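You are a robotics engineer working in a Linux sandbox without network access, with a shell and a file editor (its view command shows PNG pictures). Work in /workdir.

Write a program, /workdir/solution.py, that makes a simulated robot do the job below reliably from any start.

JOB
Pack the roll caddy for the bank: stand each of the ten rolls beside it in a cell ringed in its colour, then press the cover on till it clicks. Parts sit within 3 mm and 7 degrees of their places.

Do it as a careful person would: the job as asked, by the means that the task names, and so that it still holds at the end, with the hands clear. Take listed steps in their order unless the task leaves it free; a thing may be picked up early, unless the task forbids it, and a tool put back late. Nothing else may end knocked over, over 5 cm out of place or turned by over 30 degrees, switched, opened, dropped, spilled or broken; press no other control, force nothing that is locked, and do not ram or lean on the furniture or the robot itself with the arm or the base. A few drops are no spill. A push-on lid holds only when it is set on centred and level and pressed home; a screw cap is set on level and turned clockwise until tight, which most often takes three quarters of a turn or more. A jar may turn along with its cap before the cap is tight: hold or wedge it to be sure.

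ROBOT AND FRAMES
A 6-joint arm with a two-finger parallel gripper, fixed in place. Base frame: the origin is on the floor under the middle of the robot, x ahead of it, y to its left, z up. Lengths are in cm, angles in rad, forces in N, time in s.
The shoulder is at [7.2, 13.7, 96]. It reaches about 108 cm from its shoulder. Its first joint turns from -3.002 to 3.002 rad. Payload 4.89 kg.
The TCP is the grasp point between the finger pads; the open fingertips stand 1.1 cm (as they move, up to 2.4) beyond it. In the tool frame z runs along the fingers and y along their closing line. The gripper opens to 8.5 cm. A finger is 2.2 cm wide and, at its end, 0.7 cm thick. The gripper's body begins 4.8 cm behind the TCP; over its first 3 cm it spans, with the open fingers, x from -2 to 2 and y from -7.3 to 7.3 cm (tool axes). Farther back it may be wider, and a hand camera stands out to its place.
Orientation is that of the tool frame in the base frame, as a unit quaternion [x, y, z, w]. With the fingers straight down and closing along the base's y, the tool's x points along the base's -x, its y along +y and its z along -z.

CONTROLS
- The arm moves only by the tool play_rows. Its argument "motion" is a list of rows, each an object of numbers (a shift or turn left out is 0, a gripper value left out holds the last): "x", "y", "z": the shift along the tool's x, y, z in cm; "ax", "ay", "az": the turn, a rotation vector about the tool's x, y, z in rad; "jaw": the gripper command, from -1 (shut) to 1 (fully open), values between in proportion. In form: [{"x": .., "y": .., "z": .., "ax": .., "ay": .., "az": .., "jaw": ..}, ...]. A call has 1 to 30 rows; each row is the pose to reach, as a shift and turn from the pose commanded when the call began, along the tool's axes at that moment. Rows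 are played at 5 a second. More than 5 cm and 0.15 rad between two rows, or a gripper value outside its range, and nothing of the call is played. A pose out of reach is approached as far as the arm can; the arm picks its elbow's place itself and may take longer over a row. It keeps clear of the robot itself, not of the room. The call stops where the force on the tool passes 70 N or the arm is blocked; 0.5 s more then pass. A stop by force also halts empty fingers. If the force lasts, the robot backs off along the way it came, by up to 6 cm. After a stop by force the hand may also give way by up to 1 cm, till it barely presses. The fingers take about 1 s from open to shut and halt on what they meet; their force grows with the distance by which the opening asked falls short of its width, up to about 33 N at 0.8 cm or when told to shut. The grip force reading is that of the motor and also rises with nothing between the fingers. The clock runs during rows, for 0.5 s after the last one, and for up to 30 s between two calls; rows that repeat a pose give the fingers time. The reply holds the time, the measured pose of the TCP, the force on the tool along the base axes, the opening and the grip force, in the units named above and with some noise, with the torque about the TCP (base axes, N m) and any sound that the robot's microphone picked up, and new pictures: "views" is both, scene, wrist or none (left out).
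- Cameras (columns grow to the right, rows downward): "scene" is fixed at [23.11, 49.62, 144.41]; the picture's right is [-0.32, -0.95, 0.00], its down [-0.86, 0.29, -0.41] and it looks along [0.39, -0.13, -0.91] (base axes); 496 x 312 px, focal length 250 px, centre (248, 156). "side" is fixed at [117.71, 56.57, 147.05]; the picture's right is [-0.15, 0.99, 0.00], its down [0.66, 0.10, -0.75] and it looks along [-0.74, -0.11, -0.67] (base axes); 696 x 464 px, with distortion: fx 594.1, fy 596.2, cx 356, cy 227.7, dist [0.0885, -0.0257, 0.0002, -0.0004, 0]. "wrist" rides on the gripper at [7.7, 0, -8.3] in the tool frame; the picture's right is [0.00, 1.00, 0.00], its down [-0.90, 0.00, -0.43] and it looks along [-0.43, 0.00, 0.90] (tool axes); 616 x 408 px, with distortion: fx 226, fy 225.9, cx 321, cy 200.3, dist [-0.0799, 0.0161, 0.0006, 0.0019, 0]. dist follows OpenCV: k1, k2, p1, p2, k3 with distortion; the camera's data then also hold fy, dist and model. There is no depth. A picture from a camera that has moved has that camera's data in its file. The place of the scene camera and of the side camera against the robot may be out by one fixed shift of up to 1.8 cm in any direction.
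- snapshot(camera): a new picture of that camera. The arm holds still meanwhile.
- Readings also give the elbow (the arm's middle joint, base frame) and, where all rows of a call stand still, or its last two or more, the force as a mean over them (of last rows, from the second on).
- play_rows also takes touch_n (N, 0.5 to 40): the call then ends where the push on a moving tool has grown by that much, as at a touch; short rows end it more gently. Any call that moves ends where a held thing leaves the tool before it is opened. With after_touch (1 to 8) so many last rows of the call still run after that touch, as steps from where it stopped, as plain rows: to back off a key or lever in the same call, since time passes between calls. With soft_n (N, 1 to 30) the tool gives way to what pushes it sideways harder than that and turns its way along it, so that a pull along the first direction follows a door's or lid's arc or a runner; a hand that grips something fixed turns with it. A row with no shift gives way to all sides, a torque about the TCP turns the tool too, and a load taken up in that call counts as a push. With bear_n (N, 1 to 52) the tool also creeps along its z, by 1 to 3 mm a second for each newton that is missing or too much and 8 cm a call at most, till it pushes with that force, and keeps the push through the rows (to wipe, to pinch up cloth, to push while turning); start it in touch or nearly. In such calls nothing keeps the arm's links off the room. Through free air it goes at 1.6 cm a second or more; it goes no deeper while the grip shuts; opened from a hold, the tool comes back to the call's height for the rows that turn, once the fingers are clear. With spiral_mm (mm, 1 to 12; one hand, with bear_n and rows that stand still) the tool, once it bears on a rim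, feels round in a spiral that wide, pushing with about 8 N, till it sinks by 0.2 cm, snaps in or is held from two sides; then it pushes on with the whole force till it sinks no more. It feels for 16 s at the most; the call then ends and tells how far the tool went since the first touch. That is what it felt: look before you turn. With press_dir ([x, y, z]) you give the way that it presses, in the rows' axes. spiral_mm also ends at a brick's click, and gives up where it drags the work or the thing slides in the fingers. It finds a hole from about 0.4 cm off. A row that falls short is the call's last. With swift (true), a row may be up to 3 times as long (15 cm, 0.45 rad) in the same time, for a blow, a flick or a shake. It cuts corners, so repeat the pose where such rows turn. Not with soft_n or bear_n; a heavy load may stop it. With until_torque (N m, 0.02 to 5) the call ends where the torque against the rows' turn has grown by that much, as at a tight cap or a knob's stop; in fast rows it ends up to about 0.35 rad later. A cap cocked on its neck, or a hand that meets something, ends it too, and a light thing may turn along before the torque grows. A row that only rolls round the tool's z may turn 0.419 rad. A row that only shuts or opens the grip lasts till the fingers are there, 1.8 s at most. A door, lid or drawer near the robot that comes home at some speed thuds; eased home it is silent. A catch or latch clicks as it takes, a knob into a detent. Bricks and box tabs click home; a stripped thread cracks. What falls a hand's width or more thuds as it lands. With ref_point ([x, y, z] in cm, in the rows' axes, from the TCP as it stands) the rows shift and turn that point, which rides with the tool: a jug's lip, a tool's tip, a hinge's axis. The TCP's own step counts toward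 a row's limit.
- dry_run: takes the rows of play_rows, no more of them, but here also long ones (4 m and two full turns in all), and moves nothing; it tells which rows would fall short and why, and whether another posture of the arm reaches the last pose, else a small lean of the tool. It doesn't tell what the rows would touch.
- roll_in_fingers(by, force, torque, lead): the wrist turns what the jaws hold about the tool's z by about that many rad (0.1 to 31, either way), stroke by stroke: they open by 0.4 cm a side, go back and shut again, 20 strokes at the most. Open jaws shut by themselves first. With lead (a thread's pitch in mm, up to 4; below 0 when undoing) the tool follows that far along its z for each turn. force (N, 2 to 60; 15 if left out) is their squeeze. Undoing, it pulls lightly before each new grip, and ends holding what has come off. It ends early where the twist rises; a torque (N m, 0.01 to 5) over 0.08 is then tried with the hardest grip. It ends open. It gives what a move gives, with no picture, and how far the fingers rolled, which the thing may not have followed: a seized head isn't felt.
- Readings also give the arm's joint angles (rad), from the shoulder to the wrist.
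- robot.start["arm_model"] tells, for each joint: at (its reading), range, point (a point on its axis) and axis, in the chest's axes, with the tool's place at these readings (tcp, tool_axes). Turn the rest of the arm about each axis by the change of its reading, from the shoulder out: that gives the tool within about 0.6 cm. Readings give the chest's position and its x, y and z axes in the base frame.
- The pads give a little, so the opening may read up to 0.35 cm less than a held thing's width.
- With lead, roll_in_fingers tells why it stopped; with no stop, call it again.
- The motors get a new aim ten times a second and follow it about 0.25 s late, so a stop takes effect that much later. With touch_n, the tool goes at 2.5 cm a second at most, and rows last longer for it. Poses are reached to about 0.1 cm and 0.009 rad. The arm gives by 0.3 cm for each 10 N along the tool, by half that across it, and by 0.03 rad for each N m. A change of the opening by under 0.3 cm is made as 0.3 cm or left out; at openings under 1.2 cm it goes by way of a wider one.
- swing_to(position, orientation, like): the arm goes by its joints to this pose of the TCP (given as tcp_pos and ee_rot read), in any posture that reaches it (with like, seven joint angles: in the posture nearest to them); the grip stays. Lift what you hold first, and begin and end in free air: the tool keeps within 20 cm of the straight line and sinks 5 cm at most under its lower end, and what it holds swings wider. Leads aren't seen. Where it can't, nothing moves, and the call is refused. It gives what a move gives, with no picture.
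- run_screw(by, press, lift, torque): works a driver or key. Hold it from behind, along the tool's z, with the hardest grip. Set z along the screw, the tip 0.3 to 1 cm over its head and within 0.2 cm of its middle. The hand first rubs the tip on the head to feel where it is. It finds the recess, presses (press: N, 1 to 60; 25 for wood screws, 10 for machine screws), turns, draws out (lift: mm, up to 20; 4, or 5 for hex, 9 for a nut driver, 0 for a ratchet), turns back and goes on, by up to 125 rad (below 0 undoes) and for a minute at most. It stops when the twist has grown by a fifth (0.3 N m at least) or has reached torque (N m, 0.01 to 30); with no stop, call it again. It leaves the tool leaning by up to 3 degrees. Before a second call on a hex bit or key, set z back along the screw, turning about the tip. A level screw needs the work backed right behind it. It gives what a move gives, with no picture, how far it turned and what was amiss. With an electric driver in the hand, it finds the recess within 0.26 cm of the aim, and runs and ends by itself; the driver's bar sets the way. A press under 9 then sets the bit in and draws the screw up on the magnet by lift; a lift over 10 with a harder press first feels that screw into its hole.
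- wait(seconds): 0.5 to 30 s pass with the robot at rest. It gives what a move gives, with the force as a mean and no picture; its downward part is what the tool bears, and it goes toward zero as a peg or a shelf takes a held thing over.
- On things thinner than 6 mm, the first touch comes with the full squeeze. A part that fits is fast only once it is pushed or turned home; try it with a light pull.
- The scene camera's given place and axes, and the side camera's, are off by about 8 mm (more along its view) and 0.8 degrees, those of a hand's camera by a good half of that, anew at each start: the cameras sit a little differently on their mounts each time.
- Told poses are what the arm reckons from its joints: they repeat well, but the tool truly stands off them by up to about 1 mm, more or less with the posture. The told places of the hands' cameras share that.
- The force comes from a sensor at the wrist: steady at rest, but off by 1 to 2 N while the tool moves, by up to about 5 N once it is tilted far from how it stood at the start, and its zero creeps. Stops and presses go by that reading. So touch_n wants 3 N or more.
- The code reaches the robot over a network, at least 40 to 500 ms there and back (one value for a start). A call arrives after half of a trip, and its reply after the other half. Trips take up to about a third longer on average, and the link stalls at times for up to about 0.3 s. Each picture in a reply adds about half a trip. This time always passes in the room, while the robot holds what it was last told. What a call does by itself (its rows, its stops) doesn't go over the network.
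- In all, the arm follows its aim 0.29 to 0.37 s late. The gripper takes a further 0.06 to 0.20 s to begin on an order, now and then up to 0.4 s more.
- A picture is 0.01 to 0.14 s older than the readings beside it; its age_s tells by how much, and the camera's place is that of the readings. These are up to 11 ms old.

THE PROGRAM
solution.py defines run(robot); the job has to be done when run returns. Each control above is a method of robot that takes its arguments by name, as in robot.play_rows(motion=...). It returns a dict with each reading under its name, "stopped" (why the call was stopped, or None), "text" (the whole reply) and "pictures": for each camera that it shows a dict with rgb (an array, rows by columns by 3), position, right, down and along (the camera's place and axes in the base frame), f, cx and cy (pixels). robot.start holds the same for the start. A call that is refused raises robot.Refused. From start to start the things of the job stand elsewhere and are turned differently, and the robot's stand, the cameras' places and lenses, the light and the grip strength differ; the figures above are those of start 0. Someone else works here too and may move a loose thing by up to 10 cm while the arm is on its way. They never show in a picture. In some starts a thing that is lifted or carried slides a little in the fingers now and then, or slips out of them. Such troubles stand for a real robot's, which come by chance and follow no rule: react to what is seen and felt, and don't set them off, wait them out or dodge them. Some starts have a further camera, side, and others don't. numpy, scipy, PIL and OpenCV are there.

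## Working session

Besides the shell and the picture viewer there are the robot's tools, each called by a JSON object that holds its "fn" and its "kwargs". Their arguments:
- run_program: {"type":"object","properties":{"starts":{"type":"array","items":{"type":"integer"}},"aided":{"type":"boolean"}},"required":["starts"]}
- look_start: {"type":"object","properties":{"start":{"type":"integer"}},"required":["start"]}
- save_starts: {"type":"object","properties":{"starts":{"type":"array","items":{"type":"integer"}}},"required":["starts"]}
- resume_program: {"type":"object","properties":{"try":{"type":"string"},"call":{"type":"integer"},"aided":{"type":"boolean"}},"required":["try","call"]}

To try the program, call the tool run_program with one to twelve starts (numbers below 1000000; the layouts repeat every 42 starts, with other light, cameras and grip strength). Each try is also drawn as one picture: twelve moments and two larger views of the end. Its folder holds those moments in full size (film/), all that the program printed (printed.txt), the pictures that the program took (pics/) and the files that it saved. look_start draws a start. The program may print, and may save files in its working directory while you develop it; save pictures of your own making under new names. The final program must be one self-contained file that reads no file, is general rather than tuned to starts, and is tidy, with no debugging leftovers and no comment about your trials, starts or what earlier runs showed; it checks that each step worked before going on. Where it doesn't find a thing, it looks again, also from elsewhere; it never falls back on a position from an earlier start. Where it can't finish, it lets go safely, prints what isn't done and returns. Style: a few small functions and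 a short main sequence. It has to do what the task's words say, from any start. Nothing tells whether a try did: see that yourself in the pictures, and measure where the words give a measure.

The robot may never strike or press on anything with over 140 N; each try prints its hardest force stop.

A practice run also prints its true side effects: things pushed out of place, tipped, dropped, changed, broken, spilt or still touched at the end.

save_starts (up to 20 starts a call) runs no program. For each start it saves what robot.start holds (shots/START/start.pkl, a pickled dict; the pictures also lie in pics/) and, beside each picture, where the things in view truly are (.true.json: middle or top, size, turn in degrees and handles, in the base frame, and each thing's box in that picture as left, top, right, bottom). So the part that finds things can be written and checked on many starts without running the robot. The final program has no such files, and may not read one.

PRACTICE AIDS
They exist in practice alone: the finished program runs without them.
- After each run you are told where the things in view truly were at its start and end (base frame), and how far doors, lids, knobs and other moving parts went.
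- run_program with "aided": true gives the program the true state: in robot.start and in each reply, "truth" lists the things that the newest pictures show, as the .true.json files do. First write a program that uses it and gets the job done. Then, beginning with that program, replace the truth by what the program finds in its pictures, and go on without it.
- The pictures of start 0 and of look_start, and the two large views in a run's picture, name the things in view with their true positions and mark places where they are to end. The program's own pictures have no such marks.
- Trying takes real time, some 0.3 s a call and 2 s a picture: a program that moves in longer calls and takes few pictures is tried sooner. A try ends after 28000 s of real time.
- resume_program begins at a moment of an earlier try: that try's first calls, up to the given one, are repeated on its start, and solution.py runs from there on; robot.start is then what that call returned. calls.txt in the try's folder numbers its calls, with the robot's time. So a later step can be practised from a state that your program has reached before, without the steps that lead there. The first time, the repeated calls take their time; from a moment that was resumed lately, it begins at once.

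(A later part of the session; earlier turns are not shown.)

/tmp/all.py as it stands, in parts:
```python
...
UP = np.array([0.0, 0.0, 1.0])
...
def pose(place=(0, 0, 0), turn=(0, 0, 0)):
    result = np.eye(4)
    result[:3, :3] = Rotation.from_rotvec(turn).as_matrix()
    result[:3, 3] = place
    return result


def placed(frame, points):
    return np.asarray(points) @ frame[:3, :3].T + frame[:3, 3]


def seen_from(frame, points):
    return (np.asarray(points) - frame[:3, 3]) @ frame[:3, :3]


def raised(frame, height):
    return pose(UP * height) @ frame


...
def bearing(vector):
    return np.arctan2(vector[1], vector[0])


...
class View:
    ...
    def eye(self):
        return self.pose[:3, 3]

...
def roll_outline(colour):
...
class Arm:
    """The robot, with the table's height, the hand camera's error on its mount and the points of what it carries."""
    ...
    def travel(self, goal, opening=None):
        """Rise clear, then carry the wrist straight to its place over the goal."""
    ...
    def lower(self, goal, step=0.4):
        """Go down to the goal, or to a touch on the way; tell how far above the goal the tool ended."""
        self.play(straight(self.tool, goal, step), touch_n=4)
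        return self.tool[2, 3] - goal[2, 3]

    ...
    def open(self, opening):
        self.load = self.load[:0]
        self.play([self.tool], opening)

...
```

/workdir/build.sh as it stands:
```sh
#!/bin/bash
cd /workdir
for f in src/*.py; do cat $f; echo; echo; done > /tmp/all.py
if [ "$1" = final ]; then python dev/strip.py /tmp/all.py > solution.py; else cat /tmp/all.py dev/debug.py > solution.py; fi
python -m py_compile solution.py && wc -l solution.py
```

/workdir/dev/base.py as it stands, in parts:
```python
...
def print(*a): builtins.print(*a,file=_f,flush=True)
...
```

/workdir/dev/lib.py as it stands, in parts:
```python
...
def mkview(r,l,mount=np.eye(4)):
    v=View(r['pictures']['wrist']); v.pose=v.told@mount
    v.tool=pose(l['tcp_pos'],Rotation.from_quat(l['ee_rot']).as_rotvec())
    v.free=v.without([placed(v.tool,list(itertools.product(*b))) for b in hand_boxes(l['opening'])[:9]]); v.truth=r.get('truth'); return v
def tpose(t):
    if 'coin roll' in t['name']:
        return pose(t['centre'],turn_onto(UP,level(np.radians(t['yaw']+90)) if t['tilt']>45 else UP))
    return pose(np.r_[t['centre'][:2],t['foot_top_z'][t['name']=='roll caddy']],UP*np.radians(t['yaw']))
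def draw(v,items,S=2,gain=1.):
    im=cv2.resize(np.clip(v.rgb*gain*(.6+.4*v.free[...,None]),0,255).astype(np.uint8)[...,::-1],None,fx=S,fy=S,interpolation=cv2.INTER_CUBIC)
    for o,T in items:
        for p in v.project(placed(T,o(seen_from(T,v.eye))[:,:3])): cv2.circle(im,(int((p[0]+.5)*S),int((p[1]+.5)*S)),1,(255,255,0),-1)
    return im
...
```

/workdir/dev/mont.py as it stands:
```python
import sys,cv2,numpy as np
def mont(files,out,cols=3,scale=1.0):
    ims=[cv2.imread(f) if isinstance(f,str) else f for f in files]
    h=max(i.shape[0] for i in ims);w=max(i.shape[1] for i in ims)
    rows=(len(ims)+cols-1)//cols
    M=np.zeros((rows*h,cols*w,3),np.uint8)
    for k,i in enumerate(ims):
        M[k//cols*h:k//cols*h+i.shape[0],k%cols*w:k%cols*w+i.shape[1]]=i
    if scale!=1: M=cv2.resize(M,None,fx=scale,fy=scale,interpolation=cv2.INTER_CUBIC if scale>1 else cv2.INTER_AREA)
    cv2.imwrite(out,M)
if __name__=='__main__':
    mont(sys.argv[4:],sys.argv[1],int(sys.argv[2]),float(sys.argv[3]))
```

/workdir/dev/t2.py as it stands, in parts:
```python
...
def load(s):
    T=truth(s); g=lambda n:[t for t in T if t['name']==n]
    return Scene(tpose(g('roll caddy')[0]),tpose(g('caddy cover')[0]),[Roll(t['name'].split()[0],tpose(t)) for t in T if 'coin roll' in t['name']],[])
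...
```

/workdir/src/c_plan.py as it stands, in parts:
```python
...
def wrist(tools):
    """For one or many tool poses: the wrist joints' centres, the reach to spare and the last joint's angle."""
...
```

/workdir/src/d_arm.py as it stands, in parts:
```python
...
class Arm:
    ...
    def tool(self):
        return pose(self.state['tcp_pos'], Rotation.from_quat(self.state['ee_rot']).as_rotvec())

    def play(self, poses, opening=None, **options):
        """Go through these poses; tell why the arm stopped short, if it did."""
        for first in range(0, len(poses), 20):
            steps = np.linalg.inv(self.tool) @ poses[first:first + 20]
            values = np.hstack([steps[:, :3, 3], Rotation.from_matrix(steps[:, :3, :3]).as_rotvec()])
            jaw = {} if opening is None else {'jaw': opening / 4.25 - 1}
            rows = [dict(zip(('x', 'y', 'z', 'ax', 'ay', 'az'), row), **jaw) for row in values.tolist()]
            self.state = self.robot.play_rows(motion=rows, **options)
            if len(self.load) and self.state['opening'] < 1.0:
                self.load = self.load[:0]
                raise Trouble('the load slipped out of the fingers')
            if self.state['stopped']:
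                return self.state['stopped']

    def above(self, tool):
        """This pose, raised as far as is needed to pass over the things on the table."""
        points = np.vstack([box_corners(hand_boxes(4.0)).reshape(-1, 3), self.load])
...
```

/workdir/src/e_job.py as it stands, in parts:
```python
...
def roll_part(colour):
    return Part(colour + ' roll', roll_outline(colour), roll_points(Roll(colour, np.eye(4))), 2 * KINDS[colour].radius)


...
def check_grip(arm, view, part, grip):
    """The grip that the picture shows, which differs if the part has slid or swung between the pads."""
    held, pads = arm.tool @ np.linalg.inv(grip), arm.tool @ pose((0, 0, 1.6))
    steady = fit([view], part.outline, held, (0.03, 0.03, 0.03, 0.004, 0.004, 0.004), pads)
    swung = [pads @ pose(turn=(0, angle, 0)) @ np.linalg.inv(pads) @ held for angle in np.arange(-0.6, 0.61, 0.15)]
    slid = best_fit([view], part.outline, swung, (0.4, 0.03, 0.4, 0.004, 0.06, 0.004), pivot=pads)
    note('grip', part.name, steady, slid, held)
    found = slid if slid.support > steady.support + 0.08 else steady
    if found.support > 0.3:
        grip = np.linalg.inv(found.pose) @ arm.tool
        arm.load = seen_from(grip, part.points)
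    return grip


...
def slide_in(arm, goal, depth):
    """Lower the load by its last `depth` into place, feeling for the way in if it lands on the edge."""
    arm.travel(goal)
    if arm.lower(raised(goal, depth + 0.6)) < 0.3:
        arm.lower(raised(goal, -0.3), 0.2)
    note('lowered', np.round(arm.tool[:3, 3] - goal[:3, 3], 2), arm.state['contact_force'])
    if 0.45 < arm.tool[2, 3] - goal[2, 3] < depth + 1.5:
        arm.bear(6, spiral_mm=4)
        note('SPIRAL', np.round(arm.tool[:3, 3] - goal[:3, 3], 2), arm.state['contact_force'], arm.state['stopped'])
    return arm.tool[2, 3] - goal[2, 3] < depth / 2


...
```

View /workdir/runs/009_start1/film.png

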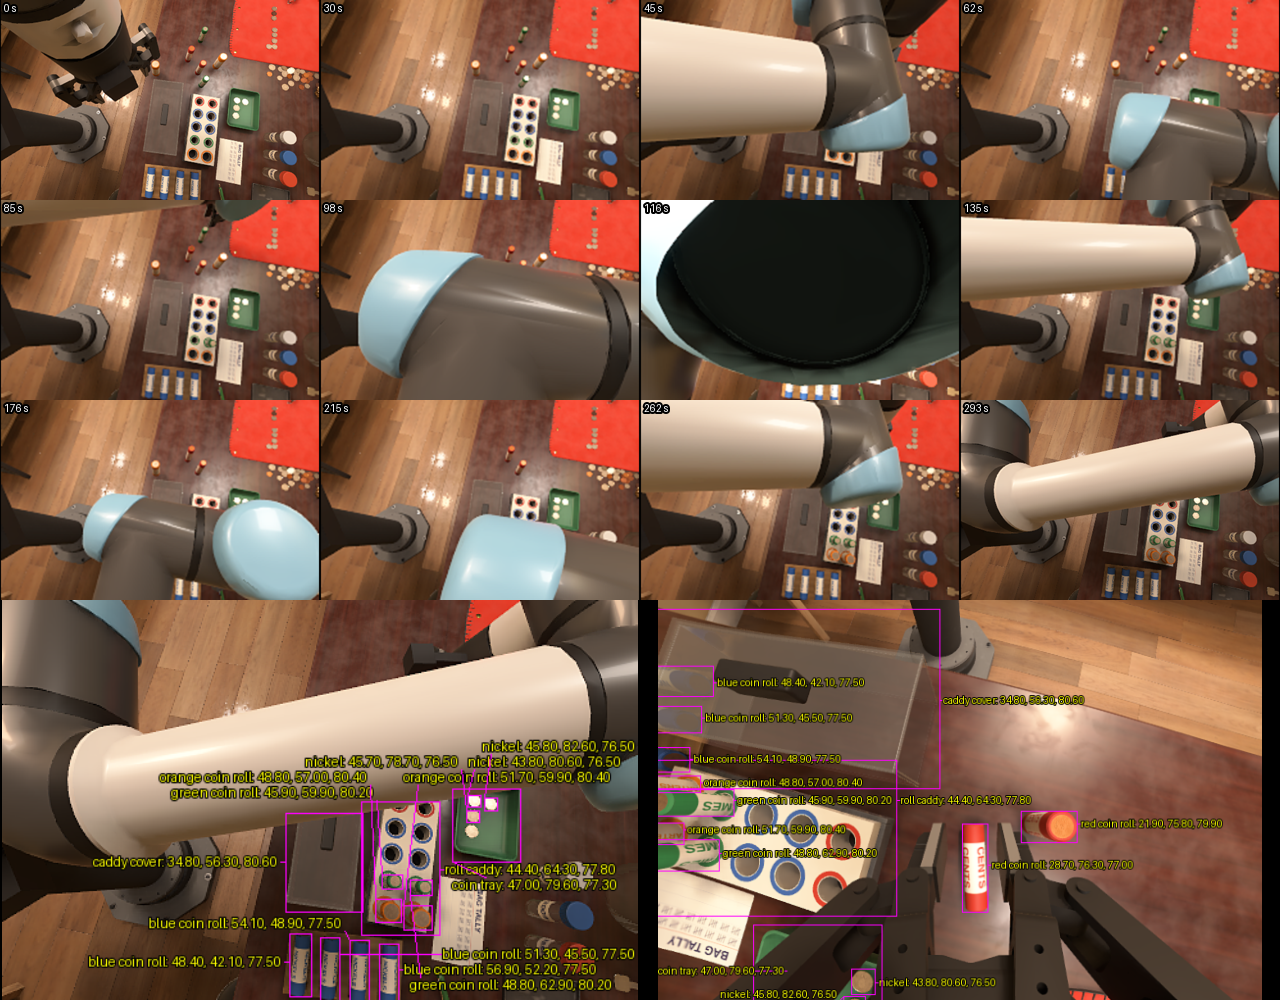

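```bash
cd /workdir; sed -n '105,120p' runs/009_start1/calls.txt | cut -c1-330
cat >> dev/lib.py <<'E'
def loadlog(run):
    return pickle.load(open(glob.glob(f'/workdir/runs/{run}*/log.pkl')[0],'rb'))
def logview(e):
    return mkview({'pictures':{'wrist':e['pic']},'truth':e['truth']},e['state'],e['mount'])
def crop(im,x0,y0,x1,y1,S): return im[y0*S:y1*S,x0*S:x1*S]
E
cat > /tmp/t.py <<'E'
import sys; sys.path.insert(0,'/workdir/dev')
from lib import *
L=loadlog('009'); ims=[]
for i in (13,18,24,29):
    v=logview(L[i]); n=[n for n in L[i]['notes'] if n[0]=='grip'][0]; o=roll_outline(n[1].split()[0])
    for T in (n[4],n[3][1]): ims.append(crop(draw(v,[(o,T)],4),275,165,365,300,4))
mont(ims,'/tmp/m.png',4)
E
python /tmp/t.py
```

```text
105 271.2 s play_rows
106 273.1 s play_rows
107 273.2 s snapshot
108 275.6 s play_rows
109 277.8 s play_rows
110 279.3 s play_rows
111 281.2 s play_rows
112 284.6 s play_rows
113 285.6 s play_rows
114 289.0 s play_rows
115 290.1 s play_rows
116 291.1 s play_rows
117 292.5 s play_rows
```

View /tmp/m.png

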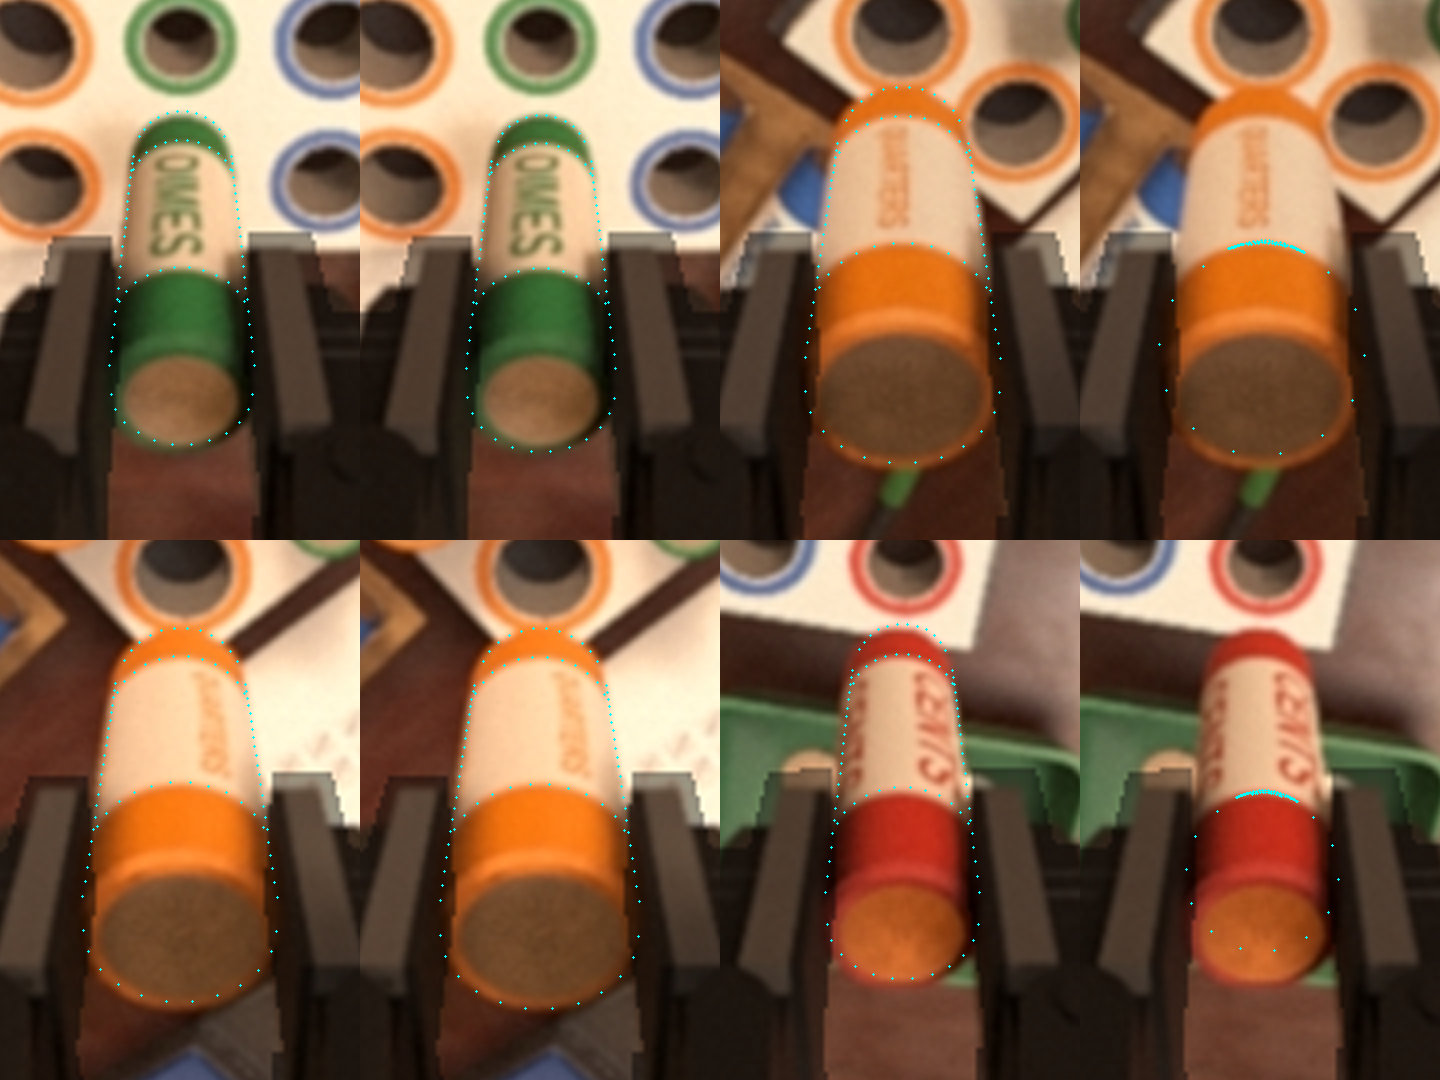

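```bash
cd /workdir; cat >> dev/lib.py <<'E'
class Fake:
    def __init__(s,T): s.T=T; s.start=s.st(); s.n=0; s.path=[]
    def st(s): return dict(tcp_pos=s.T[:3,3].round(2),ee_rot=Rotation.from_matrix(s.T[:3,:3]).as_quat().round(3),opening=2,stopped=None)
    def play_rows(s,motion,**k):
        P=[np.eye(4)]+[pose([r[a] for a in 'xyz'],[r['a'+a] for a in 'xyz']) for r in motion]
        d=[np.linalg.norm(a[:3,3]-b[:3,3]) for a,b in zip(P,P[1:])]; t=[Rotation.from_matrix(a[:3,:3].T@b[:3,:3]).magnitude() for a,b in zip(P,P[1:])]
        s.worst=np.maximum(getattr(s,'worst',0),[max(d),max(t)]); s.path+=[s.T@p for p in P[1:]]
        if getattr(s,'talk',0): print(len(motion),k,round(max(d),2),round(max(t),3))
        s.T=s.T@P[-1]; return s.st()
E
cat > /tmp/t.py <<'E'
import sys; sys.path.insert(0,'/workdir/dev')
from lib import *
L=loadlog('009'); e=L[29]; v=logview(e); n=[n for n in e['notes'] if n[0]=='grip'][0]
f=Fake(v.tool); f.talk=1; arm=Arm(f); arm.table=75.95
grip=np.linalg.inv(n[3][1])@v.tool; arm.load=seen_from(grip,roll_part('red').points)
seen=raised(n[4],-9.7); place=pose(seen[:3,3],UP*bearing(seen[:3,0])); goal=place@grip
print(np.round(v.tool,2),np.round(goal,2),wrist(goal)[1:],sep='\n')
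arm.travel(goal); print(np.round(arm.tool,2)); arm.lower(raised(goal,3.4))
E
python /tmp/t.py
```

```text
[[-0.57 -0.82  0.01 40.1 ]
 [-0.82  0.57 -0.   71.6 ]
 [-0.   -0.01 -1.   94.66]
 [ 0.    0.    0.    1.  ]]
[[-0.48 -0.82 -0.3  40.62]
 [-0.7   0.57 -0.43 72.3 ]
 [ 0.53  0.   -0.85 84.71]
 [ 0.    0.    0.    1.  ]]
(np.float64(-3.594543102433576), np.float64(-0.007418444665753199))
6 {} 1.25 0.12
[[-0.48 -0.82 -0.3  38.03]
 [-0.7   0.57 -0.43 66.89]
 [ 0.53  0.   -0.85 94.45]
 [ 0.    0.    0.    1.  ]]
20 {'touch_n': 4} 0.4 0.0
3 {'touch_n': 4} 0.4 0.002
```

```bash
cd /workdir; python - <<'E'
s=open('src/d_arm.py').read()
s=s.replace("""            steps = np.linalg.inv(self.tool) @ poses[first:first + 20]
""","""            batch = poses[first:first + 20]
            steps = np.linalg.inv(self.tool) @ batch
""")
s=s.replace("""                return self.state['stopped']
""","""                return self.state['stopped']
            if np.linalg.norm(self.tool[:3, 3] - batch[-1][:3, 3]) > 1.0:
                return 'kept from its goal'
""")
open('src/d_arm.py','w').write(s)
s=open('src/e_job.py').read()
s=s.replace("found = slid if slid.support > steady.support + 0.08 else steady","found = steady")
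s=s.replace("if 0.45 < arm.tool[2, 3] - goal[2, 3] < depth + 1.5:","if depth / 2 < arm.tool[2, 3] - goal[2, 3] < depth + 1.5:")
open('src/e_job.py','w').write(s)
E
./build.sh; cat > dev/sum.py <<'E'
import sys,glob,re
for d in sorted(glob.glob(f'/workdir/runs/{sys.argv[1]}*')):
    L=open(d+'/out.txt').read().split('\n'); g=lambda k:[l for l in L if f' {k} ' in l]
    print('==',d.split('/')[-1],'takes',len(g('take')),'spirals',len(g('SPIRAL')),L[-2][:40])
    for l in L:
        if re.search(sys.argv[2] if len(sys.argv)>2 else ' (TROUBLE|REPLY|SPIRAL|press) ',l) and 'it sank' not in l.split('SPIRAL')[0]: print('  ',l[:170])
E
```

```text
1000 solution.py
```

{"fn": "run_program", "kwargs": {"starts": [0,2,3,4,6,9], "aided": true}}

```text
start 0: the program crashed; ended at 600 s after 252 calls; force stops 0; side effects: none; picture: runs/010_start0/film.png
truly, at the start (base frame, cm): roll caddy middle [58.8, 71.6, 77.8], turned -45.0 degrees; red coin roll middle [30.5, 82.2, 79.9], turned -82.0 degrees; red coin roll middle [43.9, 76.9, 79.9], turned 7.0 degrees; blue coin roll middle [73.1, 56.8, 77.5], turned -133.0 degrees; blue coin roll middle [70.1, 53.6, 77.5], turned -133.0 degrees; blue coin roll middle [67.1, 50.4, 77.5], turned -133.0 degrees; blue coin roll middle [64.1, 47.2, 77.5], turned -133.0 degrees; green coin roll middle [33.2, 89.5, 79.4], turned 108.0 degrees; green coin roll middle [41.0, 73.7, 79.4], turned -82.0 degrees; orange coin roll middle [34.3, 77.4, 79.6], turned 64.0 degrees; orange coin roll middle [45.3, 88.2, 79.6], turned -129.0 degrees; caddy cover middle [51.1, 60.6, 80.6], turned -34.0 degrees
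truly, at the end (base frame, cm): roll caddy middle [58.8, 71.6, 77.8], turned -45.0 degrees; red coin roll middle [54.6, 79.0, 80.7], turned -88.0 degrees; red coin roll middle [51.5, 75.9, 80.7], turned 12.0 degrees; blue coin roll middle [60.4, 73.1, 80.8], turned 55.0 degrees; blue coin roll middle [54.4, 72.9, 80.8], turned 44.0 degrees; blue coin roll middle [57.5, 76.0, 80.8], turned 75.0 degrees; blue coin roll middle [57.4, 70.1, 80.8], turned 15.0 degrees; green coin roll middle [63.3, 70.2, 80.2], turned 92.0 degrees; green coin roll middle [60.3, 67.3, 80.2], turned -98.0 degrees; orange coin roll middle [66.1, 67.3, 80.4], turned 88.0 degrees; orange coin roll middle [63.1, 64.3, 80.4], turned 156.0 degrees; caddy cover middle [58.8, 71.6, 82.8], turned -45.0 degrees; nickel middle [61.8, 83.9, 76.5], turned 55.0 degrees; index card middle [71.7, 73.2, 76.0], turned -45.0 degrees; nickel middle [59.9, 85.8, 76.5], turned 5.0 degrees; coin tray middle [61.1, 86.6, 77.3], turned -45.0 degrees
Traceback (most recent call last):
  File "solution.py", line 996, in run
    try: _run(_Robot(robot))
         ~~~~^^^^^^^^^^^^^^^
  File "solution.py", line 944, in run
    arm.travel(raised(arm.tool, 10))
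    ~~~~~~~~~~^^^^^^^^^^^^^^^^^^^^^^
  File "solution.py", line 679, in travel
    self.glide(straight(self.tool, within_reach(start), 2.0))
    ~~~~~~~~~~^^^^^^^^^^^^^^^^^^^^^^^^^^^^^^^^^^^^^^^^^^^^^^^
  File "solution.py", line 697, in glide
    raise Trouble('the arm was ' + stopped)
<run_path>.Trouble: the arm was kept from its goal

start 2: the program crashed; ended at 633 s after 252 calls; force stops 0; side effects: none; picture: runs/010_start2/film.png
truly, at the start (base frame, cm): roll caddy middle [62.2, 66.8, 77.8], turned -45.0 degrees; red coin roll middle [35.7, 89.2, 79.9], turned 11.0 degrees; red coin roll middle [44.3, 82.0, 79.9], turned 129.0 degrees; blue coin roll middle [74.3, 51.4, 77.5], turned -136.0 degrees; blue coin roll middle [71.2, 48.3, 77.5], turned -136.0 degrees; blue coin roll middle [68.0, 45.3, 77.5], turned -136.0 degrees; blue coin roll middle [64.8, 42.2, 77.5], turned -136.0 degrees; green coin roll middle [42.9, 72.9, 79.4], turned -7.0 degrees; green coin roll middle [50.3, 76.9, 79.4], turned -177.0 degrees; orange coin roll middle [39.5, 68.9, 79.6], turned -31.0 degrees; orange coin roll middle [44.1, 89.1, 79.6], turned 167.0 degrees; caddy cover middle [52.0, 56.6, 80.6], turned -47.0 degrees
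truly, at the end (base frame, cm): roll caddy middle [62.2, 66.8, 77.8], turned -45.0 degrees; red coin roll middle [55.0, 71.2, 80.7], turned -4.0 degrees; red coin roll middle [58.0, 74.2, 80.7], turned 114.0 degrees; blue coin roll middle [60.8, 71.2, 80.8], turned 45.0 degrees; blue coin roll middle [63.7, 68.3, 80.8], turned 15.0 degrees; blue coin roll middle [57.8, 68.3, 80.8], turned 135.0 degrees; blue coin roll middle [60.7, 65.4, 80.8], turned 15.0 degrees; green coin roll middle [66.7, 65.4, 80.2], turned -22.0 degrees; green coin roll middle [63.6, 62.5, 80.2], turned 168.0 degrees; orange coin roll middle [69.5, 62.5, 80.4], turned 4.0 degrees; orange coin roll middle [66.5, 59.5, 80.4], turned 82.0 degrees; caddy cover middle [62.2, 66.8, 82.8], turned -45.0 degrees; index card middle [75.3, 69.7, 76.0], turned -45.0 degrees; nickel middle [65.3, 80.4, 76.5], turned 55.0 degrees; nickel middle [63.4, 82.3, 76.5], turned 5.0 degrees; coin tray middle [64.7, 83.1, 77.3], turned -45.0 degrees
Traceback (most recent call last):
  File "solution.py", line 996, in run
    try: _run(_Robot(robot))
         ~~~~^^^^^^^^^^^^^^^
  File "solution.py", line 944, in run
    arm.travel(raised(arm.tool, 10))
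    ~~~~~~~~~~^^^^^^^^^^^^^^^^^^^^^^
  File "solution.py", line 679, in travel
    self.glide(straight(self.tool, within_reach(start), 2.0))
    ~~~~~~~~~~^^^^^^^^^^^^^^^^^^^^^^^^^^^^^^^^^^^^^^^^^^^^^^^
  File "solution.py", line 697, in glide
    raise Trouble('the arm was ' + stopped)
<run_path>.Trouble: the arm was kept from its goal

start 3: the program crashed; ended at 722 s after 285 calls; force stops 0; side effects: none; picture: runs/010_start3/film.png
truly, at the start (base frame, cm): roll caddy middle [60.2, 68.8, 77.8], turned -41.0 degrees; red coin roll middle [43.2, 86.5, 79.9], turned 36.0 degrees; red coin roll middle [44.5, 75.3, 79.9], turned 134.0 degrees; blue coin roll middle [74.1, 52.6, 77.5], turned -123.0 degrees; blue coin roll middle [71.7, 48.9, 77.5], turned -123.0 degrees; blue coin roll middle [69.2, 45.3, 77.5], turned -123.0 degrees; blue coin roll middle [66.8, 41.6, 77.5], turned -123.0 degrees; green coin roll middle [29.2, 75.7, 79.4], turned 159.0 degrees; green coin roll middle [42.3, 80.6, 79.4], turned -59.0 degrees; orange coin roll middle [39.0, 68.0, 79.6], turned 68.0 degrees; orange coin roll middle [36.2, 78.0, 79.6], turned 17.0 degrees; caddy cover middle [53.3, 57.8, 80.6], turned -44.0 degrees
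truly, at the end (base frame, cm): roll caddy middle [60.2, 68.8, 77.8], turned -41.0 degrees; red coin roll middle [55.4, 75.8, 80.7], turned 26.0 degrees; red coin roll middle [52.6, 72.6, 80.7], turned 133.0 degrees; blue coin roll middle [55.8, 69.8, 80.8], turned -41.0 degrees; blue coin roll middle [58.5, 73.1, 80.8], turned 49.0 degrees; blue coin roll middle [61.6, 70.4, 80.8], turned -20.0 degrees; blue coin roll middle [58.8, 67.2, 80.8], turned 20.0 degrees; green coin roll middle [64.7, 67.7, 80.2], turned -162.0 degrees; green coin roll middle [62.0, 64.5, 80.2], turned -90.0 degrees; orange coin roll middle [67.8, 65.1, 80.4], turned 57.0 degrees; orange coin roll middle [65.1, 61.9, 80.4], turned -44.0 degrees; caddy cover middle [60.2, 68.8, 82.8], turned -41.0 degrees; nickel middle [65.3, 80.3, 76.5], turned 55.0 degrees; nickel middle [63.4, 82.2, 76.5], turned 5.0 degrees; coin tray middle [64.7, 83.1, 77.3], turned -45.0 degrees; nickel middle [61.5, 84.1, 76.5], turned -45.0 degrees
no roll was found that the hand can take
no roll was found that the hand can take
Traceback (most recent call last):
  File "solution.py", line 996, in run
    try: _run(_Robot(robot))
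         ~~~~^^^^^^^^^^^^^^^
  File "solution.py", line 944, in run
    arm.travel(raised(arm.tool, 10))
    ~~~~~~~~~~^^^^^^^^^^^^^^^^^^^^^^
  File "solution.py", line 679, in travel
    self.glide(straight(self.tool, within_reach(start), 2.0))
    ~~~~~~~~~~^^^^^^^^^^^^^^^^^^^^^^^^^^^^^^^^^^^^^^^^^^^^^^^
  File "solution.py", line 697, in glide
    raise Trouble('the arm was ' + stopped)
<run_path>.Trouble: the arm was kept from its goal

start 4: the program crashed; ended at 593 s after 231 calls; force stops 0; side effects: none; picture: runs/010_start4/film.png
truly, at the start (base frame, cm): roll caddy middle [51.8, 71.6, 77.8], turned -45.0 degrees; red coin roll middle [30.4, 85.4, 79.9], turned 29.0 degrees; red coin roll middle [36.3, 84.4, 79.9], turned -27.0 degrees; blue coin roll middle [64.5, 54.0, 77.5], turned -146.0 degrees; blue coin roll middle [60.8, 51.5, 77.5], turned -146.0 degrees; blue coin roll middle [57.2, 49.1, 77.5], turned -146.0 degrees; blue coin roll middle [53.6, 46.6, 77.5], turned -146.0 degrees; green coin roll middle [24.9, 94.0, 79.4], turned -176.0 degrees; green coin roll middle [41.7, 87.6, 79.4], turned 124.0 degrees; orange coin roll middle [28.8, 69.1, 79.6], turned -61.0 degrees; orange coin roll middle [31.5, 93.0, 79.6], turned 86.0 degrees; caddy cover middle [43.2, 62.7, 80.6], turned -41.0 degrees
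truly, at the end (base frame, cm): roll caddy middle [51.8, 71.6, 77.8], turned -45.0 degrees; red coin roll middle [44.6, 75.9, 80.7], turned 14.0 degrees; red coin roll middle [47.5, 78.9, 80.7], turned -32.0 degrees; blue coin roll middle [47.3, 73.0, 80.8], turned 74.0 degrees; blue coin roll middle [53.3, 73.1, 80.8], turned 14.0 degrees; blue coin roll middle [50.2, 70.1, 80.8], turned 124.0 degrees; blue coin roll middle [50.4, 76.0, 80.8], turned 44.0 degrees; green coin roll middle [56.2, 70.2, 80.2], turned 158.0 degrees; green coin roll middle [53.3, 67.2, 80.2], turned 109.0 degrees; orange coin roll middle [56.1, 64.3, 80.4], turned -116.0 degrees; orange coin roll middle [59.1, 67.2, 80.4], turned 0.0 degrees; caddy cover middle [51.8, 71.6, 82.8], turned -45.0 degrees; nickel middle [54.7, 83.9, 76.5], turned 55.0 degrees; index card middle [64.7, 73.2, 76.0], turned -45.0 degrees; nickel middle [52.8, 85.8, 76.5], turned 5.0 degrees; coin tray middle [54.1, 86.6, 77.3], turned -45.0 degrees
Traceback (most recent call last):
  File "solution.py", line 996, in run
    try: _run(_Robot(robot))
         ~~~~^^^^^^^^^^^^^^^
  File "solution.py", line 944, in run
    arm.travel(raised(arm.tool, 10))
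    ~~~~~~~~~~^^^^^^^^^^^^^^^^^^^^^^
  File "solution.py", line 679, in travel
    self.glide(straight(self.tool, within_reach(start), 2.0))
    ~~~~~~~~~~^^^^^^^^^^^^^^^^^^^^^^^^^^^^^^^^^^^^^^^^^^^^^^^
  File "solution.py", line 697, in glide
    raise Trouble('the arm was ' + stopped)
<run_path>.Trouble: the arm was kept from its goal

start 6: the program ran to its end; ended at 638 s after 261 calls; force stops 0; side effects: none; picture: runs/010_start6/film.png
truly, at the start (base frame, cm): roll caddy middle [59.2, 49.6, 77.8], turned -45.0 degrees; red coin roll middle [28.8, 70.1, 79.9], turned 72.0 degrees; red coin roll middle [42.2, 55.3, 79.9], turned -163.0 degrees; blue coin roll middle [71.3, 32.7, 77.5], turned -132.0 degrees; blue coin roll middle [68.3, 29.4, 77.5], turned -132.0 degrees; blue coin roll middle [65.4, 26.2, 77.5], turned -132.0 degrees; blue coin roll middle [62.4, 22.9, 77.5], turned -132.0 degrees; green coin roll middle [35.9, 68.2, 79.4], turned 36.0 degrees; green coin roll middle [43.9, 61.2, 79.4], turned 79.0 degrees; orange coin roll middle [37.1, 60.5, 79.6], turned -128.0 degrees; orange coin roll middle [48.0, 66.3, 79.6], turned 103.0 degrees; caddy cover middle [50.0, 38.6, 80.6], turned -46.0 degrees; nickel middle [58.0, 66.5, 76.5], turned -45.0 degrees; nickel middle [59.9, 64.6, 76.5], turned 5.0 degrees; coin tray middle [61.1, 65.4, 77.3], turned -45.0 degrees; nickel middle [59.9, 68.5, 76.5], turned 105.0 degrees
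truly, at the end (base frame, cm): roll caddy middle [59.0, 49.4, 77.8], turned -46.0 degrees; red coin roll middle [51.9, 53.8, 80.7], turned 47.0 degrees; red coin roll middle [54.9, 56.8, 80.7], turned -178.0 degrees; blue coin roll middle [54.7, 50.9, 80.8], turned -36.0 degrees; blue coin roll middle [57.5, 48.0, 80.8], turned 13.0 degrees; blue coin roll middle [60.6, 50.8, 80.8], turned 144.0 degrees; blue coin roll middle [57.7, 53.9, 80.8], turned 74.0 degrees; green coin roll middle [63.5, 47.9, 80.2], turned 0.0 degrees; green coin roll middle [60.4, 45.0, 80.2], turned 54.0 degrees; orange coin roll middle [66.3, 45.0, 80.4], turned -174.0 degrees; orange coin roll middle [63.3, 42.1, 80.4], turned 47.0 degrees; caddy cover middle [50.0, 38.6, 80.6], turned -46.0 degrees; roll rest middle [66.9, 27.8, 76.4], turned -42.0 degrees; index card middle [71.8, 52.0, 76.0], turned -45.0 degrees; nickel middle [61.8, 62.7, 76.5], turned 55.0 degrees; nickel middle [59.9, 64.6, 76.5], turned 5.0 degrees
the cover is not where it was seen
the cover is not where it was seen
the cover is not where it was seen
the cover is not where it was seen
the cover is not where it was seen
the cover is not where it was seen

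start 9: the program crashed; ended at 638 s after 273 calls; force stops 0; side effects: none; picture: runs/010_start9/film.png
truly, at the start (base frame, cm): roll caddy middle [69.4, 61.0, 77.8], turned -45.0 degrees; red coin roll middle [51.0, 82.6, 79.9], turned 46.0 degrees; red coin roll middle [55.1, 71.2, 79.9], turned 70.0 degrees; blue coin roll middle [84.2, 43.7, 77.5], turned -137.0 degrees; blue coin roll middle [81.0, 40.7, 77.5], turned -137.0 degrees; blue coin roll middle [77.7, 37.8, 77.5], turned -137.0 degrees; blue coin roll middle [74.5, 34.8, 77.5], turned -137.0 degrees; green coin roll middle [41.9, 73.1, 79.4], turned -96.0 degrees; green coin roll middle [59.4, 74.0, 79.4], turned 94.0 degrees; orange coin roll middle [48.4, 69.4, 79.6], turned 141.0 degrees; orange coin roll middle [54.4, 77.8, 79.6], turned 105.0 degrees; caddy cover middle [60.1, 50.6, 80.6], turned 130.0 degrees
truly, at the end (base frame, cm): roll caddy middle [69.5, 60.8, 77.8], turned -46.0 degrees; red coin roll middle [65.2, 68.2, 80.7], turned 40.0 degrees; red coin roll middle [62.3, 65.2, 80.7], turned 64.0 degrees; blue coin roll middle [71.0, 62.2, 80.8], turned 54.0 degrees; blue coin roll middle [65.1, 62.3, 80.8], turned -36.0 degrees; blue coin roll middle [68.1, 65.2, 80.8], turned 93.0 degrees; blue coin roll middle [68.0, 59.3, 80.8], turned 14.0 degrees; green coin roll middle [70.9, 56.5, 80.2], turned -112.0 degrees; green coin roll middle [73.9, 59.4, 80.2], turned 78.0 degrees; orange coin roll middle [73.7, 53.5, 80.4], turned 85.0 degrees; orange coin roll middle [76.7, 56.4, 80.4], turned 60.0 degrees; caddy cover middle [69.5, 60.8, 82.8], turned 134.0 degrees; nickel middle [72.4, 73.3, 76.5], turned 55.0 degrees; index card middle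 [82.4, 62.6, 76.0], turned -45.0 degrees; nickel middle [70.5, 75.2, 76.5], turned 5.0 degrees; coin tray middle [71.8, 76.0, 77.3], turned -45.0 degrees
Traceback (most recent call last):
  File "solution.py", line 996, in run
    try: _run(_Robot(robot))
         ~~~~^^^^^^^^^^^^^^^
  File "solution.py", line 944, in run
    arm.travel(raised(arm.tool, 10))
    ~~~~~~~~~~^^^^^^^^^^^^^^^^^^^^^^
  File "solution.py", line 679, in travel
    self.glide(straight(self.tool, within_reach(start), 2.0))
    ~~~~~~~~~~^^^^^^^^^^^^^^^^^^^^^^^^^^^^^^^^^^^^^^^^^^^^^^^
  File "solution.py", line 697, in glide
    raise Trouble('the arm was ' + stopped)
<run_path>.Trouble: the arm was kept from its goal
```

```bash
cd /workdir; python dev/sum.py 010
```

```text
== 010_start0 takes 12 spirals 2 600 v62 c252 END 472.06
   246 v28 c102 SPIRAL [ 0.22  0.03 -0.02] (-8.60 0.80 6.70) None
   594 v62 c249 SPIRAL [0.15 0.13 0.15] (-0.50 0.50 -0.20) stopped in row 6: it sank and bears again, or is held from two sides; the commanded pose is now the measured one
   594 v62 c250 REPLY None (heard: snap) (58.90 71.70 87.86) 6.00
   596 v62 c250 press 26 [0.16 0.18 0.01] (-3.10 0.70 22.30) True
== 010_start2 takes 12 spirals 1 633 v62 c252 END 483.24
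   473 v48 c188 SPIRAL [ 0.06 -0.4  -0.04] (5.20 8.40 3.70) None
   628 v62 c250 REPLY None (heard: snap) (62.13 66.72 87.73) 6.00
   630 v62 c250 press 26 [ 0.03 -0.02 -0.06] (-3.20 -3.20 23.20) True
== 010_start3 takes 13 spirals 1 722 v72 c285 END 512.36
   605 v59 c239 TROUBLE no roll was found that the hand can take
   622 v62 c245 TROUBLE no roll was found that the hand can take
   716 v72 c282 SPIRAL [-0.07  0.18  0.32] (1.10 1.60 -0.40) stopped in row 6: it sank and bears again, or is held from two sides; the commanded pose is now the measured one
   716 v72 c283 REPLY None (heard: snap) (60.26 68.85 87.79) 5.98
   718 v72 c283 press 26 [ 0.1   0.27 -0.  ] (3.10 5.00 22.90) True
== 010_start4 takes 11 spirals 0 593 v58 c231 END 471.87
   587 v58 c229 REPLY None (heard: snap) (51.85 71.52 87.89) 6.01
   590 v58 c229 press 26 [-0.04  0.05 -0.06] (-5.20 -0.80 23.00) True
== 010_start6 takes 16 spirals 2 638 v77 c261 END 523.82
   126 v13 c45 SPIRAL [-0.17 -0.04 -0.04] (-6.30 -7.40 7.40) None
   364 v38 c144 SPIRAL [ 0.2  -0.19 -0.05] (-3.40 5.20 4.30) None
   551 v57 c220 TROUBLE the cover is not where it was seen
   569 v61 c228 TROUBLE the cover is not where it was seen
   586 v65 c236 TROUBLE the cover is not where it was seen
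   602 v69 c244 TROUBLE the cover is not where it was seen
   619 v73 c252 TROUBLE the cover is not where it was seen
   636 v77 c260 TROUBLE the cover is not where it was seen
== 010_start9 takes 13 spirals 2 638 v66 c273 END 478.82
   201 v23 c83 SPIRAL [-0.15 -0.23  0.01] (-1.30 0.80 3.00) None
   633 v66 c270 SPIRAL [0.16 0.16 0.19] (0.10 -0.60 0.40) stopped in row 6: it sank and bears again, or is held from two sides; the commanded pose is now the measured one
   633 v66 c271 REPLY None (heard: snap) (69.42 60.80 87.79) 6.00
   634 v66 c271 press 26 [0.16 0.2  0.06] (-3.90 -2.00 22.90) True
```

```bash
cd /workdir; cat > dev/moves.py <<'E'
from lib import *
# things that moved without being held, and in-hand changes
for d in sorted(glob.glob(f'/workdir/runs/{sys.argv[1]}*')):
    L=pickle.load(open(d+'/log.pkl','rb')); o=[]; last={}
    for i,e in enumerate(L):
        for t in e['truth'] or []:
            if 'coin roll' in t['name'] or 'nickel' in t['name']: continue
            c=np.array(t['centre'])
            if t['name'] in last and np.linalg.norm(c-last[t['name']])>.6 and not len(e['load']): o.append(f"v{i} {t['name']} {np.round(c-last[t['name']],1)}")
            last[t['name']]=c
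        for n in e['notes']:
            if n[0] in('grip','take') and e['truth']:
                T=n[4] if n[0]=='grip' else n[3]; c=placed(T,(0,0,4.6 if n[1]=='cover' else 0))
                tt=[t for t in e['truth'] if n[1].split()[0]+' coin' in t['name'] or n[1]=='cover' and 'cover' in t['name']]
                if not tt: continue
                t=min(tt,key=lambda t:np.linalg.norm(t['centre']-c)); dd=t['centre']-c
                if np.linalg.norm(dd)>.25 or (n[0]=='grip' and t['tilt']>2): o.append(f"v{i} {n[0]} {n[1]} {np.round(dd,1)} tilt {t['tilt']}")
    print(d.split('/')[-1],'; '.join(o))
E
python dev/moves.py 010; for s in 0 2 3 4 9; do grep -A5 'take cover' runs/010_start$s/out.txt | grep -v -e gripped -e SPIRAL -e REPLY| cut -c1-190; done;  grep 'take cover' runs/010_start6/out.txt | head -3;  grep -E 'v59 .*(sunk|found) blue' runs/010_start3/out.txt | cut -c1-300; grep -E ' v5[4-9] ' runs/010_start3/out.txt | grep -v -E 'sunk|found' | cut -c1-200
```

```text
010_start0 v24 tube cap [ 3.7 -3.7  0. ]; v62 grip cover [-0.3 -0.2  0. ] tilt 0
010_start2 v24 tube cap [ 3.8 -3.8  0. ]
010_start3 v47 grip blue roll [ 0.1 -0.   0.1] tilt 179; v68 tube cap [ 7.5 -7.5  0. ]
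010_start4 v4 tube cap [ 7.5 -7.5  0. ]; v7 take green roll [-0.3  0.1 -0.2] tilt 0; v12 take green roll [-0.3  0.1 -0.2] tilt 0; v17 take orange roll [-0.4  0.1 -0.1] tilt 0; v19 tube cap [ 3.7 -3.8  0. ]; v27 take red roll [-0.2  0.1 -0.1] tilt 0; v32 take red roll [-0.3  0.  -0.1] tilt 0; v48 grip blue roll [-0.2  0.1 -0.2] tilt 1
010_start6 v1 tube cap [-3.7  3.8  0. ]; v4 tube cap [ 7.5 -7.5  0. ]; v9 tube cap [ 3.8 -3.7  0. ]; v24 tube cap [ 3.8 -3.7  0. ]; v49 tube cap [ 7.5 -7.5  0. ]
010_start9 v4 tube cap [ 3.8 -3.8  0. ]; v14 tube cap [ 3.8 -3.8  0. ]; v24 tube cap [ 3.8 -3.8  0. ]; v61 grip blue roll [ 0.1 -0.   0.1] tilt 180
571 v61 c239 take cover S0.54[51.26 60.73 75.97]e[ 0.16  0.13 -0.03] [51.04 60.55 75.97]e[-0.06 -0.05 -0.03]
582 v62 c245 grip cover S0.36[58.89 71.5  86.49]e[ 0.3   0.21 -0.01] S0.70[61.27 73.9  87.85]e[1.08 1.01 0.76] [58.85 71.51 86.47]e[ 0.26  0.2  -0.03]
582 v62 c245 lineup S0.92[58.87 71.63 79.59]e[ 0.07  0.03 -0.01] [58.87 71.53 79.57]e[ 0.07 -0.07 -0.03]
589 v62 c248 lowered [0.06 0.01 1.39] (-0.60 0.00 -0.50)
607 v61 c240 take cover S0.45[52.03 56.57 75.96]e[ 0.03 -0.03 -0.04] [51.98 56.57 75.96]e[-0.02 -0.03 -0.04]
618 v62 c246 grip cover S0.67[62.11 66.86 86.44]e[ 0.02 -0.07 -0.06] S0.70[64.92 69.59 87.88]e[1.16 1.03 0.74] [62.16 66.88 86.48]e[ 0.06 -0.05 -0.02]
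618 v62 c246 lineup S0.96[62.2  66.83 79.58]e[-0.    0.03 -0.02] [62.17 66.83 79.56]e[-0.03  0.03 -0.04]
628 v62 c249 lowered [-0.01 -0.01  0.08] (0.80 -0.40 -0.70)
690 v71 c272 take cover S0.46[53.51 57.93 75.92]e[ 0.21  0.13 -0.08] [53.33 57.79 75.92]e[ 0.03 -0.01 -0.08]
701 v72 c278 grip cover S0.45[60.33 68.79 86.57]e[ 0.15  0.2  -0.03] S0.59[59.89 68.27 87.01]e[-0.14 -0.16  0.4 ] [60.32 68.74 86.5 ]e[ 0.13  0.15 -0.1 ]
701 v72 c278 lineup S0.94[60.3  68.75 79.57]e[ 0.1  -0.05 -0.03] [60.29 68.76 79.52]e[ 0.09 -0.04 -0.08]
709 v72 c281 lowered [0.03 0.02 1.39] (0.10 0.90 -1.70)
566 v57 c219 take cover S0.45[43.32 62.68 76.11]e[ 0.12 -0.02  0.11] [43.29 62.74 76.11]e[0.09 0.04 0.11]
578 v58 c225 grip cover S0.41[51.91 71.47 86.57]e[ 0.02 -0.07  0.07] S0.73[53.67 73.2  87.54]e[0.67 0.56 0.76] [51.93 71.47 86.64]e[ 0.04 -0.06  0.14]
578 v58 c225 lineup S0.93[51.87 71.45 79.73]e[ 0.07 -0.15  0.13] [51.94 71.41 79.71]e[ 0.14 -0.19  0.11]
587 v58 c228 lowered [-0.    0.01  0.09] (-0.20 0.30 -1.00)
610 v65 c260 take cover S0.47[60.24 50.65 75.92]e[ 0.14  0.05 -0.08] [60.06 50.56 75.92]e[-0.04 -0.04 -0.08]
620 v66 c266 grip cover S0.39[69.38 60.75 86.46]e[ 0.09  0.14 -0.04] S0.64[69.31 60.75 86.17]e[ 0.02  0.11 -0.33] [69.38 60.76 86.4 ]e[ 0.09  0.14 -0.1 ]
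620 v66 c266 lineup S0.96[69.42 60.74 79.54]e[-0.08 -0.06 -0.06] [69.46 60.71 79.52]e[-0.04 -0.09 -0.08]
627 v66 c269 lowered [0.04 0.03 1.45] (0.30 -0.50 -2.50)
551 v57 c220 take cover S0.37[50.09 38.57 76.05]e[ 0.09 -0.03  0.05] [50.04 38.6  76.05]e[ 0.04 -0.    0.05]
569 v61 c228 take cover S0.42[50.11 38.57 76.05]e[ 0.11 -0.03  0.05] [50.05 38.59 76.05]e[ 0.05 -0.01  0.05]
586 v65 c236 take cover S0.40[50.14 38.57 76.05]e[ 0.14 -0.03  0.05] [50.08 38.56 76.05]e[ 0.08 -0.04  0.05]
605 v59 c239 sunk blue [-0.01  0.    0.81  0.9   0.89  0.89 -0.    0.    0.    0.  ]
605 v59 c239 found blue ((0.33 0.33 |[81.41 82.13 79.92]e[16.71 -0.97  2.62]) (0.33 0.09 |[99.85 76.66 79.92]e[32.05 11.56 -0.48]) (0.31 0.12 |[103.2   73.42  79.92]e[35.4   8.32 -0.48]) (0.23 0.33 -[57.38 78.39 77.17]e[ 1.98  2.59 -3.53]) (0.18 0.23 |[91.27 84.6  79.92]e[26.57  1.5   2.62]) (0.18 0
545 v54 c217 caddy S0.93[60.31 68.74 79.52]e[ 0.11 -0.06 -0.08]
545 v54 c217 cover S0.73[53.34 57.8  75.92]e[ 0.04  0.   -0.08]
561 v55 c220 take blue roll S0.90[47.95 87.35 77.12]e[ 0.05 -0.05  0.02] [48.04 87.33 77.12]e[ 0.14 -0.07  0.02]
571 v55 c224 gripped 2.20 38.60
583 v56 c228 grip blue roll S0.62[58.6  73.   90.52]e[ 0.   -0.1  -0.08] S0.75[58.56 72.94 90.55]e[-0.04 -0.16 -0.05] [58.57 73.01 90.51]e[-0.03 -0.09 -0.09]
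583 v56 c228 lineup S0.94[60.29 68.74 79.54]e[ 0.09 -0.06 -0.06] [60.31 68.74 79.52]e[ 0.11 -0.06 -0.08]
594 v56 c231 lowered [-0.09  0.05  0.03] (0.30 0.50 1.00)
605 v59 c239 caddy S0.88[60.31 68.74 79.52]e[ 0.11 -0.06 -0.08]
605 v59 c239 cover S0.71[53.32 57.81 75.92]e[ 0.02  0.01 -0.08]
```

```bash
cd /workdir; grep -E 'v59 .*(sunk) ' runs/010_start3/out.txt | cut -c1-100;  cat > /tmp/t.py <<'E'
import sys; sys.path.insert(0,'/workdir/dev')
from lib import *
ims=[]
for r,i in (('010_start0',61),('010_start6',57),('010_start0',62),('010_start3',72)):
    L=loadlog(r); v=logview(L[i]); n=[n for n in L[i]['notes'] if n[0] in('take','grip')][0]
    T=tpose([t for t in v.truth if t['name']=='caddy cover'][0])
    ims.append(crop(draw(v,[(cover_outline,T)],2),90,90,550,340,2))
mont(ims,'/tmp/m.png',2)
E
python /tmp/t.py
```

```text
605 v59 c239 sunk green [0.   0.   0.   0.   0.   0.   0.88 0.   0.   0.  ]
605 v59 c239 sunk orange [ 0.    0.    0.   -0.    0.    0.    0.    0.    0.83  0.88]
605 v59 c239 sunk red [0.65 0.49 0.   0.   0.   0.   0.   0.   0.   0.  ]
605 v59 c239 sunk blue [-0.01  0.    0.81  0.9   0.89  0.89 -0.    0.    0.    0.  ]
```

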